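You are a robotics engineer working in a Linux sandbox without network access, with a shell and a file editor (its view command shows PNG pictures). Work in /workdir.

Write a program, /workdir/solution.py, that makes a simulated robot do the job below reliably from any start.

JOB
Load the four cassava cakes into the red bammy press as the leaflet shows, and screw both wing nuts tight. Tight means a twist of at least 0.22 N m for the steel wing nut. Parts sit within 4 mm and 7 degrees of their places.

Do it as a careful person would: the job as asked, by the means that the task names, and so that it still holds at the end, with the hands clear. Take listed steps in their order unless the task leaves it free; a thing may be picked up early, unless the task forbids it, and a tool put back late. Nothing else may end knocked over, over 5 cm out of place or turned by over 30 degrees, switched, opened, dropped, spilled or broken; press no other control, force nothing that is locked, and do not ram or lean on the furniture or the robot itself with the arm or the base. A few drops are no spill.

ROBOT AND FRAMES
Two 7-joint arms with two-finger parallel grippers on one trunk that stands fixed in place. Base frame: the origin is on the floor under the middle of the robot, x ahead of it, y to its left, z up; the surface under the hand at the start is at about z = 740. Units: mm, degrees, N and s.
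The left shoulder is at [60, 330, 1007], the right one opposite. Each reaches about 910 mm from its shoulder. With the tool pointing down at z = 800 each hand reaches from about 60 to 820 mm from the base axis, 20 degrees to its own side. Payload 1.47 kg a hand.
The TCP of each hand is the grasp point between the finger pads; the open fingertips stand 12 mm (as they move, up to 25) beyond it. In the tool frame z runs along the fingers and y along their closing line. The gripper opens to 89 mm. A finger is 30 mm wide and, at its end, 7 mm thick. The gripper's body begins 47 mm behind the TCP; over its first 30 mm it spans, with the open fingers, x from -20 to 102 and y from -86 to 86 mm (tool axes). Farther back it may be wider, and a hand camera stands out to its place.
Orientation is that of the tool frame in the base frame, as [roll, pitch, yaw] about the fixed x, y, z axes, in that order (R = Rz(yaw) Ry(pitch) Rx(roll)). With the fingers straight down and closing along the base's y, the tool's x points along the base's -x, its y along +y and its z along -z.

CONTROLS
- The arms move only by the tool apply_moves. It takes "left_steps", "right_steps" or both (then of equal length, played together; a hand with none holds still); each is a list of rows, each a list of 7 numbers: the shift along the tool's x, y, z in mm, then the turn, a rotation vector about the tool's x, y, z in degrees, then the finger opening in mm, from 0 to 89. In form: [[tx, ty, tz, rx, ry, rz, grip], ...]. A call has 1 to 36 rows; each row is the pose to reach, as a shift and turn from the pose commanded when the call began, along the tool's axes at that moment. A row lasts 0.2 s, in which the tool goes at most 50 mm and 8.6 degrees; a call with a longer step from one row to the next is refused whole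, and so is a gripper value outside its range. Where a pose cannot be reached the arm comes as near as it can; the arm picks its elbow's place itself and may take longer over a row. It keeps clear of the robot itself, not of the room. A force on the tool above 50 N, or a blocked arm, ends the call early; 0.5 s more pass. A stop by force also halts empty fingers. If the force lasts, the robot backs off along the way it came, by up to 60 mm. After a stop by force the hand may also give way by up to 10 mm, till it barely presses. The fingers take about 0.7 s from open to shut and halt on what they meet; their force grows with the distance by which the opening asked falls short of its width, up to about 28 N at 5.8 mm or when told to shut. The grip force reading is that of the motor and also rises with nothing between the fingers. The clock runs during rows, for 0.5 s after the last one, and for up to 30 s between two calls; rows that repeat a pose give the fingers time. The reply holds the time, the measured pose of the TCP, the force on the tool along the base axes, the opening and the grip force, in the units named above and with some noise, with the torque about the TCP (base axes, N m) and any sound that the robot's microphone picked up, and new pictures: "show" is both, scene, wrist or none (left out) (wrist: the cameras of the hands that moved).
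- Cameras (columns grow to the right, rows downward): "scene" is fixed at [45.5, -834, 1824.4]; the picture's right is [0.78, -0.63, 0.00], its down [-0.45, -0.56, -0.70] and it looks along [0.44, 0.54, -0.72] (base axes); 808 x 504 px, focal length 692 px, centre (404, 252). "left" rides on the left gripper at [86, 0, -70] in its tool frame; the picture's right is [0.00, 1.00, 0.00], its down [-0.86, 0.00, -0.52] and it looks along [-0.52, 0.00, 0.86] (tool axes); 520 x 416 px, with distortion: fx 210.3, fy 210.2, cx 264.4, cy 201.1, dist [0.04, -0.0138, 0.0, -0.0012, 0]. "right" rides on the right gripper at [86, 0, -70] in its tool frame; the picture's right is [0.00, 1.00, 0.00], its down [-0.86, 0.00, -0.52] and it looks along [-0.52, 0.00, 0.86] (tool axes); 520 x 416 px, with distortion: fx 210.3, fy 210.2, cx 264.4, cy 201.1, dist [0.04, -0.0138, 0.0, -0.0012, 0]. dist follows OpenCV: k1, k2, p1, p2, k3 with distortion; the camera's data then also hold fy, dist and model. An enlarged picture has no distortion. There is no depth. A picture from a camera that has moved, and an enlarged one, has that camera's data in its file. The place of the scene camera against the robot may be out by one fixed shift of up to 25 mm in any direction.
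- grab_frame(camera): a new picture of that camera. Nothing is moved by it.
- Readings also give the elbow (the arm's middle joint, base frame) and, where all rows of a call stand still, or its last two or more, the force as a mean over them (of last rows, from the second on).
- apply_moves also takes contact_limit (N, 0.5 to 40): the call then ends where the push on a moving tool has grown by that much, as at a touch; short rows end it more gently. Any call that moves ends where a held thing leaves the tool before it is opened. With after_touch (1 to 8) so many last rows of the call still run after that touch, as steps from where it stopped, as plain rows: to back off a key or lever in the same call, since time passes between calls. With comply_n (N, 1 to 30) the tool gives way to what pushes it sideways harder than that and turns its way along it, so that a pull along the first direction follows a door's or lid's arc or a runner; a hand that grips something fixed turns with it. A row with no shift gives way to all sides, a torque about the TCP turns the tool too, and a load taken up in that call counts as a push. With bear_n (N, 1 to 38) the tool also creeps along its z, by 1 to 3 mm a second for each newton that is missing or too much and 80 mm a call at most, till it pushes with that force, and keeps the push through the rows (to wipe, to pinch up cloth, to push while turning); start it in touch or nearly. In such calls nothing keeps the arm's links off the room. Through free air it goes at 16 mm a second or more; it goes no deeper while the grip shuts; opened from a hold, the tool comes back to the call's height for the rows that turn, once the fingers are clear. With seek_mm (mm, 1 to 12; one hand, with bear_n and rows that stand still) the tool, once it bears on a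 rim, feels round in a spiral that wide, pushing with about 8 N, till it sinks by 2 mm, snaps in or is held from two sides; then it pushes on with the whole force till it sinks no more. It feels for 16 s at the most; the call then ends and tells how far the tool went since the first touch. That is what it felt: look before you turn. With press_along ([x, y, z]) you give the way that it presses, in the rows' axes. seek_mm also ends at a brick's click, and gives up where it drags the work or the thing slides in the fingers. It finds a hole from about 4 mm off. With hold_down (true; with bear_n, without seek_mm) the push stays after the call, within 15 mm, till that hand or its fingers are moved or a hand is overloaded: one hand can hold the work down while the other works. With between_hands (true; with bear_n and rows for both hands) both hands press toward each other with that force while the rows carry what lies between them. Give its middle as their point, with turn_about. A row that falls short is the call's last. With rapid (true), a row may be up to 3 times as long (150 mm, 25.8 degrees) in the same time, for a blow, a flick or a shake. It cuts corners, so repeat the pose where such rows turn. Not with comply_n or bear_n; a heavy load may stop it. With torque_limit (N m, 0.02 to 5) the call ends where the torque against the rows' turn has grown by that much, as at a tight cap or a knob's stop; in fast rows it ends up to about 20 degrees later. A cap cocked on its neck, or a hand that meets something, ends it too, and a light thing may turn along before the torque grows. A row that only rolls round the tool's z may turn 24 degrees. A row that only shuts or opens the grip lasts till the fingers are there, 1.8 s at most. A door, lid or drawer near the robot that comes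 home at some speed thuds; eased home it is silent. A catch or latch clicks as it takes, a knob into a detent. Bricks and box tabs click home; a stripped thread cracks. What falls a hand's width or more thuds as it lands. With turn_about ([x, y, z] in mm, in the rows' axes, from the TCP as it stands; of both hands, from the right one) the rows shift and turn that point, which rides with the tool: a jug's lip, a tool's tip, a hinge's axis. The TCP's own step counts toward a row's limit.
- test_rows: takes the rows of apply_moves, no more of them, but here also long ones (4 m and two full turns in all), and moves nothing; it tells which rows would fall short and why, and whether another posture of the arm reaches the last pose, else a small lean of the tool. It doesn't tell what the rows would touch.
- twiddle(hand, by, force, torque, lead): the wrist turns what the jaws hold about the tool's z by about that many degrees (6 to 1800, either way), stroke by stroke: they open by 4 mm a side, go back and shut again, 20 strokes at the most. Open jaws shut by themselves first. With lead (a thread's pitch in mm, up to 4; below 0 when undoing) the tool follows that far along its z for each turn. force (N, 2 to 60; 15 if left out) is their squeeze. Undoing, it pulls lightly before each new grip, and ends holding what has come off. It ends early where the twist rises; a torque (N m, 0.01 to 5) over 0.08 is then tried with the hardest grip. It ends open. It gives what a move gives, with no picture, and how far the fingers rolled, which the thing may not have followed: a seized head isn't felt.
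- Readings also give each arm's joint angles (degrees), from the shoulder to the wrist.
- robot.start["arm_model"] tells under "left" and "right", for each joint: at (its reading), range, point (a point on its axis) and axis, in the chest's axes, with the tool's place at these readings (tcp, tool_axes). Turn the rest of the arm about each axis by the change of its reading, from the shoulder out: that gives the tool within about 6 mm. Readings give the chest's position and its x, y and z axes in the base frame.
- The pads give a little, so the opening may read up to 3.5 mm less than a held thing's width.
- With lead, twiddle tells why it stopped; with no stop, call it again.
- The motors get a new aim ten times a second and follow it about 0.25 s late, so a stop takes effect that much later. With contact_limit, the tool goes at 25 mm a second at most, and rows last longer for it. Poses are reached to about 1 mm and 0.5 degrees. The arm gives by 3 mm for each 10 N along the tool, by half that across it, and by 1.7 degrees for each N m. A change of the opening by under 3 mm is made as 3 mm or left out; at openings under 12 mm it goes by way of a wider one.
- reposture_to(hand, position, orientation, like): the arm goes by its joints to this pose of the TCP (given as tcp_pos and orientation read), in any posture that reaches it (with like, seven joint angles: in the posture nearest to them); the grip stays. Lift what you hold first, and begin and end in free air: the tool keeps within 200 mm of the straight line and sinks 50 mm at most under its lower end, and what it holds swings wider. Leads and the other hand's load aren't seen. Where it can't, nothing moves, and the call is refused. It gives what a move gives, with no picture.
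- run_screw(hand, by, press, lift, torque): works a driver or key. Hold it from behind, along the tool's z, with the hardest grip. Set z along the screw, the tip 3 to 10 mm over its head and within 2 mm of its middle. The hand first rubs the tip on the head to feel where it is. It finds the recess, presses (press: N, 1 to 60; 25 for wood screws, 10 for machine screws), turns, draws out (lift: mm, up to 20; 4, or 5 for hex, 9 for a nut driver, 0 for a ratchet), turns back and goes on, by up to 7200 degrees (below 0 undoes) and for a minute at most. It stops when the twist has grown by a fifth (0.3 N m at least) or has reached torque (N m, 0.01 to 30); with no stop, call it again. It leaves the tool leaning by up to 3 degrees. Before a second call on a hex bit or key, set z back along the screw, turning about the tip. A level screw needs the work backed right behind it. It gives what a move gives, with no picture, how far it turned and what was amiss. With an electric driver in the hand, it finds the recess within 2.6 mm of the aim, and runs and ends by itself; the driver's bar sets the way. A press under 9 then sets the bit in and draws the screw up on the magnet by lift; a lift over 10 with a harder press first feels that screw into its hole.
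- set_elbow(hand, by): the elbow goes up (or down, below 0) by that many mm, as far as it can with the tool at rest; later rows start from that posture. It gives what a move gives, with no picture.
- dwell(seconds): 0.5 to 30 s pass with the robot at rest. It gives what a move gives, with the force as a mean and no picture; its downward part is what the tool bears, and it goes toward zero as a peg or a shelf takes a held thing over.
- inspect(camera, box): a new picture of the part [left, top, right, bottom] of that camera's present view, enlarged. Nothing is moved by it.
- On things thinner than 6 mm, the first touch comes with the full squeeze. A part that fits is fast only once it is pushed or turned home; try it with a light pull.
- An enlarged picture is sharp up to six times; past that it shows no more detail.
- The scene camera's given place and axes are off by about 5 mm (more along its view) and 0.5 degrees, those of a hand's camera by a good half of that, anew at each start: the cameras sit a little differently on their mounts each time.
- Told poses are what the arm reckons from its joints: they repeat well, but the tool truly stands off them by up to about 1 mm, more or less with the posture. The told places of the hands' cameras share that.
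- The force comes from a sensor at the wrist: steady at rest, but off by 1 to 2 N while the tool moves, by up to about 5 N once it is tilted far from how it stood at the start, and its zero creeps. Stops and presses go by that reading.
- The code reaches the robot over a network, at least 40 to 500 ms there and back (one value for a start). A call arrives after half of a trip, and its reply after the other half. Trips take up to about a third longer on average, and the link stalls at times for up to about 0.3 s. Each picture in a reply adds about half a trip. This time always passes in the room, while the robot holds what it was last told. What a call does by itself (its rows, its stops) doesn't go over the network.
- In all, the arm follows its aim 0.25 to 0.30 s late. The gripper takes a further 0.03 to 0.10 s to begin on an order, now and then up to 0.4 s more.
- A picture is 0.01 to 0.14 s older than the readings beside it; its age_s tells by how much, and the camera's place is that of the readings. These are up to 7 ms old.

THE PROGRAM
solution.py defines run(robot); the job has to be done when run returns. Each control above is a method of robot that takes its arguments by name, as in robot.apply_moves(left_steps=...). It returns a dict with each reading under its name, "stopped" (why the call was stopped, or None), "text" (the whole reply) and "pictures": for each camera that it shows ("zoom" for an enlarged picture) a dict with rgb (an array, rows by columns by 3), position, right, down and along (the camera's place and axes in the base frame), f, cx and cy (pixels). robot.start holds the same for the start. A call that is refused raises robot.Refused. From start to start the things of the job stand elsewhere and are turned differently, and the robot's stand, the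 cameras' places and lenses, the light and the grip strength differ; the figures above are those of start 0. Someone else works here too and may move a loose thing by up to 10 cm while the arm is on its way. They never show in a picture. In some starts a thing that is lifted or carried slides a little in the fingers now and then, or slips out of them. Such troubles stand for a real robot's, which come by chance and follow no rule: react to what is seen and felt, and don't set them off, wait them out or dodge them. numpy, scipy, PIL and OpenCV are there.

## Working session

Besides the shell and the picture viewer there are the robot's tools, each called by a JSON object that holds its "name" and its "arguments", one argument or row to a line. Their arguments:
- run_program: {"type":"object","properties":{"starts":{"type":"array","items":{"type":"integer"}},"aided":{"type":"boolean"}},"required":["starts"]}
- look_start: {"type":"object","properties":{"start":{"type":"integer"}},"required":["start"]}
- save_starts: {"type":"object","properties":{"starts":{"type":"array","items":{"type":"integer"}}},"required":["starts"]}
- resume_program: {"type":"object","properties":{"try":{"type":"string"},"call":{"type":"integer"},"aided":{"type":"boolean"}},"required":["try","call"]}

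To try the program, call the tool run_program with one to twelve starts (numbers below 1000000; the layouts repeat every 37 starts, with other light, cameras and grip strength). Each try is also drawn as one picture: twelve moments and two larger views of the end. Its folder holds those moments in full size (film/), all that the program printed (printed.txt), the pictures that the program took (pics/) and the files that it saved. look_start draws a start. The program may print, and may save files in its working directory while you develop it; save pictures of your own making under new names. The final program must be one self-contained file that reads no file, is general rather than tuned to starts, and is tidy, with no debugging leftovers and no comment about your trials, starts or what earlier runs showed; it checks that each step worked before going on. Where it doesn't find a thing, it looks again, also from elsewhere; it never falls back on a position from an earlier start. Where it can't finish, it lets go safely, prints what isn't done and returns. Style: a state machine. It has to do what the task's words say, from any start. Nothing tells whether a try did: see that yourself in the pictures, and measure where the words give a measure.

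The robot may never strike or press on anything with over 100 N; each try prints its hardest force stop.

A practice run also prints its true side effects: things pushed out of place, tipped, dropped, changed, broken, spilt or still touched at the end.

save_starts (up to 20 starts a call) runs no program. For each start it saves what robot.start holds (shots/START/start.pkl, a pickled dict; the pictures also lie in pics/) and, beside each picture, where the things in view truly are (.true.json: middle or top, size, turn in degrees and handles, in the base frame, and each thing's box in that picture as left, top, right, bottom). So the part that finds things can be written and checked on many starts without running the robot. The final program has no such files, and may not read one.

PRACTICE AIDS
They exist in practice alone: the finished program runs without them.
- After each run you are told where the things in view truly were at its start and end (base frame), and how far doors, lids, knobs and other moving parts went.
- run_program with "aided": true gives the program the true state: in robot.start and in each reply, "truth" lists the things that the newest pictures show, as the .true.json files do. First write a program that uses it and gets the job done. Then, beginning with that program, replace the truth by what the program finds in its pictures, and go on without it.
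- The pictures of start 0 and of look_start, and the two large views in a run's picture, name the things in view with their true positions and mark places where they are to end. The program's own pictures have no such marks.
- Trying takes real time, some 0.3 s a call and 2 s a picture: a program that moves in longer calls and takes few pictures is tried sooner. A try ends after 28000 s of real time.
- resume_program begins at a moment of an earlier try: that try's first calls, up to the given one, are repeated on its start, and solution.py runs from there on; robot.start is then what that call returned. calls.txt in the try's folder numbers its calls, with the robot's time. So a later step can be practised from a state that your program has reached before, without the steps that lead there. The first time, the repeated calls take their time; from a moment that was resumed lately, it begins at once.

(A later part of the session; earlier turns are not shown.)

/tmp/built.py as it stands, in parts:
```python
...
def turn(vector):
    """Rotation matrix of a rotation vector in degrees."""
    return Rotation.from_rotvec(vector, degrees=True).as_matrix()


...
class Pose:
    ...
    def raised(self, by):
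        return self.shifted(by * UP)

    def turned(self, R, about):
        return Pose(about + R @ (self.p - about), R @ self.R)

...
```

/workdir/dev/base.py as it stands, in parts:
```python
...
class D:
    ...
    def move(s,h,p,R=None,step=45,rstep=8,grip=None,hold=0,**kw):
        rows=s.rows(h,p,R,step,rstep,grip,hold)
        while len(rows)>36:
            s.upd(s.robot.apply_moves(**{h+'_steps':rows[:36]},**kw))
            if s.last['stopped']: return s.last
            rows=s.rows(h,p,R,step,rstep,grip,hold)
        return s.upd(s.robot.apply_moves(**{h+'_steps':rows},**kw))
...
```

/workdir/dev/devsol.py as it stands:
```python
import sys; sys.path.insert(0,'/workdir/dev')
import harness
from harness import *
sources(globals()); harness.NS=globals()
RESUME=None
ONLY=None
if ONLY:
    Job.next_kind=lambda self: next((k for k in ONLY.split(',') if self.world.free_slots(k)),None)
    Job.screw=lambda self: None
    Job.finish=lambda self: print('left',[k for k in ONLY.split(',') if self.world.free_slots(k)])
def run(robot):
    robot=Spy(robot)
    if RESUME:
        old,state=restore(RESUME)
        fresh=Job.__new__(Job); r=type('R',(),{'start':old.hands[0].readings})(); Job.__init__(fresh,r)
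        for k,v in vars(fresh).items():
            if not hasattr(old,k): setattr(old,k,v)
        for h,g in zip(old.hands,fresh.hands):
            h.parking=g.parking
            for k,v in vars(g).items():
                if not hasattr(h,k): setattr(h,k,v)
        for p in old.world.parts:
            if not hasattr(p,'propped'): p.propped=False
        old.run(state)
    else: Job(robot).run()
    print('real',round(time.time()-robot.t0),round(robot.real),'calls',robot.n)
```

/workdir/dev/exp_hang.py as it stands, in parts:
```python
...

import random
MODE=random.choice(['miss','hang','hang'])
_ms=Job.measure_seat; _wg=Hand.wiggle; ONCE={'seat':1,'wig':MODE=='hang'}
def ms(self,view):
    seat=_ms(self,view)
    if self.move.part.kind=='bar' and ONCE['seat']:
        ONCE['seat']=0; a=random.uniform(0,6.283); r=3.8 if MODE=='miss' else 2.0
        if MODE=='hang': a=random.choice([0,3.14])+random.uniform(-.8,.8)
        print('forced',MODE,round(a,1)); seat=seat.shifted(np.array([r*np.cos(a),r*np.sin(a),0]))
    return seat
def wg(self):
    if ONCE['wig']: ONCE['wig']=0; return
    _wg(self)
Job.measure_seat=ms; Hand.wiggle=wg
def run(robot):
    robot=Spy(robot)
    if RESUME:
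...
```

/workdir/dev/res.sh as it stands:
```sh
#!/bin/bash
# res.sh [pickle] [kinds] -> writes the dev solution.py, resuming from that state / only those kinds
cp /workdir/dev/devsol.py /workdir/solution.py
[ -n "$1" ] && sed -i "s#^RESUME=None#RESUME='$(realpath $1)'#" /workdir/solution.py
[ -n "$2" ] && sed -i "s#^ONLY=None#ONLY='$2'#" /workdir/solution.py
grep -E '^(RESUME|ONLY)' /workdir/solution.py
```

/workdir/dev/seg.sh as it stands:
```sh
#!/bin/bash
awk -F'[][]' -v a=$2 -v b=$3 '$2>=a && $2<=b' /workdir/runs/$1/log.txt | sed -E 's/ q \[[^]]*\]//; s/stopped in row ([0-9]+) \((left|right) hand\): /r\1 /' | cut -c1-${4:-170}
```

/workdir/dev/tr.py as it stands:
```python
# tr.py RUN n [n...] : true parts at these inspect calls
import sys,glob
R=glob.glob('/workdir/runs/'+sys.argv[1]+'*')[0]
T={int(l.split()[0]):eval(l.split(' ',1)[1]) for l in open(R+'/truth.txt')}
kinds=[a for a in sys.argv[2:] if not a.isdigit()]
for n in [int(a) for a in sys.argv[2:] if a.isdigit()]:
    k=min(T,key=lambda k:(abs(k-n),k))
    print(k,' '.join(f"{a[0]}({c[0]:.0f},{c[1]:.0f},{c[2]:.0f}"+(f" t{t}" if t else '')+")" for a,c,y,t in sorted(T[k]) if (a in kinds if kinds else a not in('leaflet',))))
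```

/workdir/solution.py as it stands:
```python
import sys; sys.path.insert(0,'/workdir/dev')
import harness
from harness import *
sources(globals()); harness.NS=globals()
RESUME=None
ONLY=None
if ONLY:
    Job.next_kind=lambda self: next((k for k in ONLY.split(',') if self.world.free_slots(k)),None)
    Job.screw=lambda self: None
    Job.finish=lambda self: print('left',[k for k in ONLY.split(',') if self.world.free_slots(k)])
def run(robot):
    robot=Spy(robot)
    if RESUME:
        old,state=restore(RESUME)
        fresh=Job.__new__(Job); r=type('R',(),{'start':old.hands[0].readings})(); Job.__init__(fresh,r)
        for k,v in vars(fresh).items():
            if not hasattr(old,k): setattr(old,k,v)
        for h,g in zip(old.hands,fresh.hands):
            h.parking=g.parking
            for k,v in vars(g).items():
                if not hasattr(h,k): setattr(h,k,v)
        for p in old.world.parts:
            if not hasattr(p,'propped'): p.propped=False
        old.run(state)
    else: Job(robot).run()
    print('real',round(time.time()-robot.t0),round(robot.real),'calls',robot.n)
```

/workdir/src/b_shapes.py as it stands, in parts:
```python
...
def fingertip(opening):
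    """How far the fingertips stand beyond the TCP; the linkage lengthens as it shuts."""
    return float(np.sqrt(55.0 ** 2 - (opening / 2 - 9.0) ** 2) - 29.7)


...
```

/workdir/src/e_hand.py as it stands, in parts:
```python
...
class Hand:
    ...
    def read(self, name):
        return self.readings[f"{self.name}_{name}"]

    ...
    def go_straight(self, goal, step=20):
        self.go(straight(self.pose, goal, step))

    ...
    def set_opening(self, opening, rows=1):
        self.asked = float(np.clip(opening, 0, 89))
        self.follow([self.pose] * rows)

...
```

```bash
cd /workdir && sed -n 140,314p src/d_world.py; sed -n 362,420p src/d_world.py
```

```text
    def loose(self, kind=None):
        return [part for part in self.parts if part.slot is None and kind in (None, part.kind)]

    def seated(self, kind):
        return {part.slot: part for part in self.parts if part.kind == kind and part.slot is not None}

    def free_slots(self, kind):
        return [slot for slot in range(COUNT[kind]) if slot not in self.seated(kind)]

    def missing(self):
        return [kind for kind, count in COUNT.items() if sum(p.kind == kind for p in self.parts) < count]

    def bodies(self, without=None):
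        return ([(SHAPES[name], pose) for name, pose in self.fixtures.items()]
                + [(part.shape, part.pose) for part in self.parts if part is not without])

    def screens(self, point, without=None, but=()):
        """What may hide things near this point."""
        return [(shape, pose) for shape, pose in self.bodies(without)
                if shape not in but and flat_distance(pose(shape.middle), point) < shape.size + 90]

    def floor(self, point):
        tray = self.fixtures.get("tray")
        return TRAY_FLOOR if tray and np.abs(tray.local(point)[:2]).max() < TRAY_HALF else TABLE

    def distance(self, points, limit, without=None):
        """Distance of each point from the nearest thing over the table, up to the limit."""
        flat = points.reshape(-1, 3)
        result = np.full(len(flat), float(limit))
        low = np.flatnonzero(flat[:, 2] < STUD_TOP + 30 + limit)
        for shape, pose in self.bodies(without):
            corners = pose(shape.corners)
            near = low if corners[:, 2].max() < STUD_TOP + 30 else np.arange(len(flat))
            for axis in (1, 0, 2):
                values = flat[near, axis]
                near = near[(values > corners[:, axis].min() - limit) & (values < corners[:, axis].max() + limit)]
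            if len(near):
                result[near] = np.minimum(result[near], shape.distance(pose.local(flat[near]), limit))
        return result.reshape(points.shape[:-1])

    def refined(self, views, name, pose):
        """The pose of a large thing by its edges, in the view that shows most of them."""
        fits = [view.locate(SHAPES[name], [pose], 6, screens=self.screens(pose.p, but=[SHAPES[name]]))
                for view in views if len(view.visible(SHAPES[name], pose)[0]) > 30]
        fits = [fit for fit in fits if fit.quality > GOOD_FIT and fit.pose.gap(pose)[0] < 10]
        return max(fits, key=lambda fit: fit.quality * fit.count).pose if fits else pose

    def find_fixtures(self, views):
        """Finds the press, the tray and the leaflet by colour and size."""
        if "press" not in self.fixtures:
            red = top_view(views, lambda r, g, b: r > 1.5 * np.maximum(g, b), PLATE_TOP - 2)
            pose, score = best_rectangle(red, *PLATE_HALF, np.arange(0, 180, 4.0))
            if score < 0.5:
                return
            self.fixtures["press"] = self.refined(views, "press", pose)

        blue = top_view(views, lambda r, g, b: b > 1.5 * r, TRAY_TOP - 3)
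        pose, score = best_rectangle(blue, TRAY_HALF, TRAY_HALF, np.arange(0, 90, 4.0), self.on_table(MAP, 40))
        if score > 0.4:
            self.fixtures["tray"] = self.refined(views, "tray", pose)

        white = top_view(views, lambda r, g, b: np.minimum(r, b) > 1.3, TABLE)
        pose, score = best_rectangle(white, LEAFLET_WIDTH / 2, 7, np.arange(-150, -30, 4.0), self.on_table(MAP, 40))
        if score > 0.3:
            self.fixtures["leaflet"] = self.refined(views, "leaflet", pose @ Pose([0, -7, 0]))

    def find_bar(self, views):
        """Finds the bar, while it is loose, by colour and size."""
        if self.seated("bar"):
            return
        self.parts = [part for part in self.parts if part.kind != "bar"]
        brown = top_view(views, lambda r, g, b: r > 1.12 * g, TABLE + 15)
        brown[(np.abs(self.press.local(MAP)[..., :2]) < np.add(PLATE_HALF, 6)).all(-1)] = 0
        pose, score = best_rectangle(brown, 172, 18, np.arange(0, 180, 4.0), self.on_table(MAP, 10))
        if score > 0.5:
            self.parts.append(Part("bar", self.refined(views, "bar", pose)))

    def on_table(self, points, margin=0.0):
        return (np.abs(points - self.press.p)[..., :2] < WORKPLACE - margin).all(-1)

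    def slot_pose(self, kind, slot):
        ring = self.seated("ring").get(slot) if kind in ("cake", "plunger") else None
        place = ring.pose.p if ring else self.press(({"bar": (0,), "nut": STUDS}.get(kind, SEATS)[slot], 0, 0))
        return Pose([place[0], place[1], FOOT[kind]], self.press.R)

    def sight_ring(self, view, slot, screens):
        """Measures a seated ring anew, since each camera has small errors of its own; False if it is not there."""
        ring = self.seated("ring").get(slot)
        if ring is None:
            return False
        screens = screens + [(part.shape, part.pose) for part in self.parts if part.slot is not None and part is not ring]
        fit = view.locate(ring.shape, [ring.pose], 5, (3, 3, 0.8, 0.01, 0.01, 0.01), screens)
        note("target", round(fit.quality, 2), fit.count, fit.pose.p - ring.pose.p)  #dev
        draw(view, ring.shape, fit.pose, screens, True)  #dev
        if fit.quality > GOOD_FIT:
            ring.pose = Pose([*fit.pose.p[:2], FOOT["ring"]])
        return fit.quality > GOOD_FIT or fit.count < LEAST_OUTLINE["ring"]

    def in_slot(self, view, kind, slot):
        """The part of this kind, if the view shows one sitting squarely in this slot."""
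        if kind in ("cake", "plunger"):
            self.sight_ring(view, slot, [(SHAPES[kind], self.slot_pose(kind, slot))])
        shape, seat = SHAPES["cake top" if kind == "cake" else kind], self.slot_pose(kind, slot)
        screens = [(part.shape, part.pose) for part in self.parts if part.slot is not None and part.kind != kind]
        poses = [seat @ Pose(np.zeros(3), about_z(angle)) for angle in (range(0, 180, 4) if kind == "nut" else [0])]
        lean = 5 if kind == "nut" else 0.4 if kind == "bar" else 1
        play = {"cake": 2.5, "plunger": 2.5, "nut": 6.0}.get(kind, 4.5)
        fit = view.locate(shape, poses, play, (1.5, 1.5, 1.5, lean, lean, 10 if kind == "nut" else 0.5), screens)
        note("in slot", kind, slot, round(fit.quality, 2), fit.count, fit.pose.p - seat.p, "lean", round(fit.pose.lean, 1))  #dev
        draw(view, shape, fit.pose, screens)  #dev
        square = (flat_distance(fit.pose.p, seat.p) < play + 1 and abs(fit.pose.p[2] - seat.p[2]) < 4
                  and fit.pose.lean < 3 + 2 * lean)
        clear = fit.quality > {"cake": 0.82, "bar": FAIR_FIT}.get(kind, 0.6) and fit.count > LEAST_OUTLINE[kind]
        if square and clear and (kind != "cake" or self.filled(view, slot)):
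            return Part(kind, Pose([*fit.pose.p[:2], seat.p[2]], stood_up(fit.pose).R), slot=slot)
        return None

    def filled(self, view, slot):
        """Whether something hides the red floor of a seated ring."""
        ring = self.seated("ring")[slot]
        floor = disc(19, 2) + 0.5 * UP
        pixels = view.project(ring.pose(floor[~ring.shape.hides(floor, ring.pose.local(view.eye))]))
        pixels = pixels[view.contains(pixels)]
        if len(pixels) < 20:
            return False
        red, green, _ = view.sample(view.field("colour"), pixels[None])[0].T
        return np.mean(red > 1.25 * green) < 0.3

    def rest_poses(self, kind, at, fallen, turns=None):
        shape, floor = SHAPES[kind], self.floor(at)
        if fallen:
            turns = turns or range(0, 180 if kind in ("ring", "cake") else 360, 15)
            return [shape.resting(about_z(a) @ turn([lean, 0, 0]) @ about_z(roll), at, floor)
                    for lean, roll in FALLEN[kind] for a in turns]
        return [shape.resting(about_z(a), at, floor) for a in (range(0, 180, 6) if kind == "nut" else [0])]

    def recognise(self, view, kind, poses, radius, freedom=None, without=None):
        """The best fit of a loose part near these poses; its quality is 0 if the colour is wrong."""
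        shape = SHAPES[kind]
        if freedom is None and poses[0].lean > 25:
            freedom = (20, 20, 0.5, 4, 4, 20)
        elif freedom is None:
            freedom = ON_THE_FLAT if kind in ("nut", "bar") else SLIDING
        fit = view.locate(shape, poses, radius, freedom, self.screens(poses[0].p, without))
        seen = fit.count > (0.4 if without else 0.6) * len(shape.outline(fit.pose, view.eye)[0])
        return fit if seen and looks_like(view, kind, fit.pose) else fit._replace(quality=0.0)

    def clutter(self, view):
        """Mask of what a picture shows besides the known things."""
        mask = view.field("edge") > max(6.0, 2.6 * view.field("floor"))
        beds = [(SHAPES["press"], self.press)] + [(part.shape, part.pose) for part in self.parts if part.kind == "bar"]
        for shape, pose in beds:
            mask &= ~view.cover(shape.solids, pose, 3.5)
            if self.missing():
                mask |= foreign(view, view.cover(shape.solids[:1], pose), view.scale(pose.p))
        mask &= ~view.cover(SHAPES["press"].solids[5:], self.press, 3.5)
        for shape, pose in view.screens + self.bodies():
            if all(shape is not bed for bed, _ in beds):
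                mask &= ~view.cover(shape.solids[1:] if shape is SHAPES["tray"] else shape.solids, pose, 3.5)
        return mask

    def refit(self, view, part):
        """The fit of a known part in this view, also if it has rolled, tipped or settled since."""
        poses = [part.pose]
        if not part.upright and not part.propped:
            poses += self.rest_poses(part.kind, part.middle, True, [heading(part.pose.axis) + 90])
        fit = self.recognise(view, part.kind, poses, 10, FREELY if part.propped else None, part)
        for fallen in (False, True) if part.propped or (part.kind == "nut" and fit.quality < 0.7) else ():
            flat = self.recognise(view, part.kind, self.rest_poses(part.kind, part.middle, fallen), 10, None, part)
            if flat.quality > max(FAIR_FIT, fit.quality - 0.15 * part.propped):
                fit, part.propped = flat, False
        return fit

    def observe(self, view):
                part.last_view = view
                self.parts.append(part)

    def flat_fit(self, view, patch, kind, fallen):
        """The fit of a part that rests on the table or the tray at this patch; of quality 0 if it cannot be."""
        shape, radius = SHAPES[kind], max(12, patch.size - 8) if kind == "nut" else max(22, patch.size)
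        fit = self.recognise(view, kind, self.rest_poses(kind, patch.at, fallen), radius)
        middle = fit.pose(shape.middle)
        possible = self.distance(middle[None], 12)[0] > 4 and self.on_table(middle)
        if kind == "nut":
            # Its small outline also fits a piece of a larger thing, so it has to explain the patch.
            possible = (possible and view.contains(view.project(fit.pose(shape.corners))).all()
                        and view.cover(shape.solids, fit.pose, 4)[patch.pixels].mean() > 0.8)
        return fit._replace(quality=fit.quality * possible)

    def identify(self, view, patch):
        """The part that rests flat at this patch, if there is one."""
        rounds = [([("ring", False), ("cake", False), ("plunger", False)], 0.78),
                  ([("nut", False), ("nut", True)], GOOD_FIT),
                  ([(kind, True) for kind in ("ring", "cake", "plunger") if kind in self.missing()], 0.7)]
        fits = []
        for trials, needed in rounds:
            fits += [(kind, self.flat_fit(view, patch, kind, fallen)) for kind, fallen in trials]
            good = [(kind, fit) for kind, fit in fits if fit.quality > needed]
            if good:
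                kind, fit = max(good, key=lambda pair: pair[1].quality ** 4 * pair[1].count)
                return Part(kind, fit.pose, view.scale(patch.at) * fit.quality * np.sqrt(fit.count))
        return None

    def identify_lost(self, view, kind, patch):
        """A lost part at this patch: one that shows only faintly, lies on top of something or leans on it."""
        flat = max((self.flat_fit(view, patch, kind, fallen) for fallen in (False, True)), key=lambda fit: fit.quality)
        if flat.quality > FAIR_FIT:
            return Part(kind, flat.pose)
        shape, fits = SHAPES[kind], []
        leans = np.arange(0, 91 if kind in ("ring", "cake") else 181, 22.5)
        axes = [about_z(a) @ turn([lean, 0, 0]) @ about_z(spin) for lean in leans
                for a in (range(0, 360, 30) if lean % 180 else [0])
                for spin in ([0] if kind != "nut" else (0, 60, 120) if lean % 180 else range(0, 180, 20))]
        for level in (TABLE + 4, PLATE_TOP + 3, RIM["cake"], FOOT["bar"] + 18):
            middle = view.lift(view.project(patch.at), level + shape.middle[2] + 2)
            if level < PLATE_TOP or self.distance(middle[None], 60)[0] < shape.size + 12:
                poses = [Pose(middle - R @ shape.middle, R) for R in axes]
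                fit = self.recognise(view, kind, poses, max(16, patch.size - 10), FREELY)
                corners = fit.pose(shape.corners)
                gap = min(corners[:, 2].min() - TABLE, self.distance(corners, 30).min())
                note("propped", kind, level, round(fit.quality, 2), fit.count, fit.pose(shape.middle), round(fit.pose.lean), "gap", round(gap, 1))  #dev
                if fit.quality > FAIR_FIT and -5 < gap < 10:
                    fits.append(fit)
        if not fits:
            return None
        pose = max(fits, key=lambda fit: fit.quality).pose
        if kind in ("ring", "cake") and pose.lean > 90:
            pose = pose.turned(turn(180 * pose.R[:, 0]), pose(shape.middle))
        return Part(kind, pose, propped=True)
```

```bash
cd /workdir && dev/seg.sh 044_start2344 270 279 200; python dev/tr.py 044_start2344 272 277 279 bar; python - <<'E'
import cv2,numpy as np
ims=[cv2.resize(cv2.imread(f'runs/044_start2344/dbg/{n}.jpg'),(650,520)) for n in (277,279,289)]
cv2.imwrite('view/b.png',np.hstack(ims))
E
```

```text
[270] r inspect [178, 14, 348, 150]
[270] # stud 0.47 30 [ 1.08 -3.22 -0.  ]
[271] r apply 7  t598 [532.6, -79.4, 836.1] [179.8, 0.2, 91.2] F [-0.2, 0.0, 0.0] op 48.0 48.3 0.1 
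[272] r inspect [42, 64, 482, 416]
[272] # pick shift [-1.19 -2.86  0.  ] [ 0.  0. -1.] gap 12.0
[273] r apply 3  t600 [532.1, -82.4, 809.2] [-179.8, -0.2, 90.6] F [-0.4, 0.1, 0.1] op 48.0 48.3 0.0 
[274] r apply 11 {'contact_limit': 6} t603 [532.1, -81.9, 766.7] [-179.8, -0.2, 90.6] F [-0.3, 0.1, 0.0] op 48.0 48.3 0.1 
[275] r apply 3  t605 [531.9, -82.0, 766.5] [179.8, -0.4, 90.6] F [-0.4, -0.2, 0.1] op 25.0 33.8 25.2 
[275] == carry real 680
[276] r apply 12  t608 [660.7, -68.8, 899.7] [-179.3, 0.4, 87.8] F [-4.9, -0.3, -1.3] op 25.0 35.3 27.3 
[276] == set_in real 684
[277] r inspect [47, 0, 477, 344]
[277] # held 0.52 100 [ 7.84 -1.61 11.98] lean 11.3
[277] # new goal None
[277] == carry real 686
[278] r apply 3  t610 [662.4, -68.3, 901.3] [179.9, 0.1, 89.8] F [-6.1, -0.1, -1.8] op 25.0 36.5 28.1 
[278] == set_in real 687
[279] r inspect [47, 0, 477, 344]
[279] # held 0.47 135 [10.14 -2.03 17.37] lean 17.8
[279] # new goal None
[279] == carry real 689
272 b(532,-153,749)
277 b(655,-140,873 t7)
279 b(656,-140,875 t7)
```

View /workdir/view/b.png

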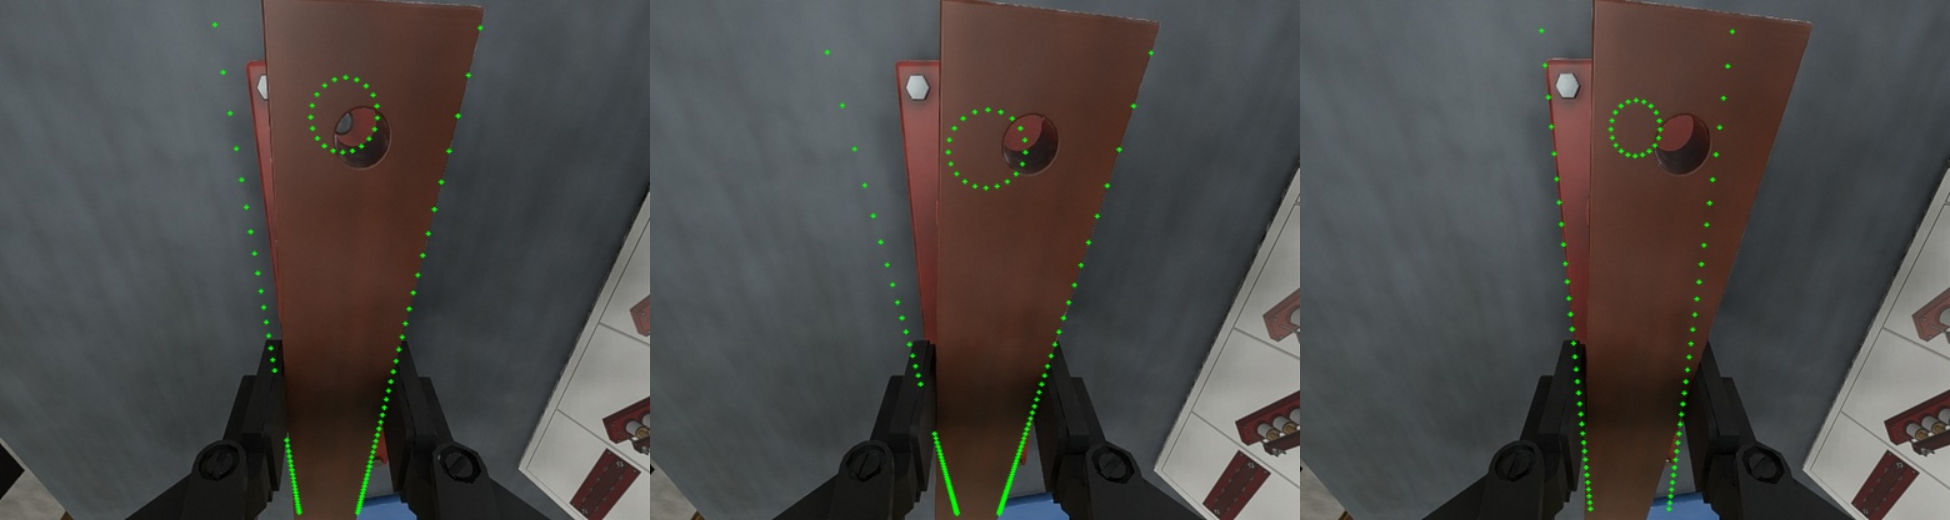

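```bash
cd /workdir && dev/res.sh >/dev/null && python - <<'E'
s=open('solution.py').read()
hook='''
import random
MODE=random.choice(['sag','sag','back']); ONCE={'sag':1,'back':MODE=='back'}
_carry=Job.carry; _cg=Job.change_goal
def carry(self):
    if self.move.part.kind=='bar' and ONCE['sag']:
        ONCE['sag']=0; h=self.hand; a=random.uniform(7,14) if MODE=='back' else random.uniform(4,14); print('forced',MODE,round(a,1))
        h.set_opening(48); p=h.pose
        h.go_straight(p.turned(turn(-a*p.R[:,1]),p((0,0,fingertip(34)-6))).raised(4),2)
        h.set_opening(25,rows=3)
    return _carry(self)
def cg(self,to_slot):
    if self.move.part.kind=='bar' and ONCE['back']: ONCE['back']=0; to_slot=False
    return _cg(self,to_slot)
Job.carry=carry; Job.change_goal=cg
'''
s=s.replace('def run(robot):',hook+'def run(robot):').replace('old.run(state)','old.run(state)')
open('solution.py','w').write(s); open('dev/exp_sag.py','w').write(s)
E
python -c "import solution"
```

```text
(no output)
```

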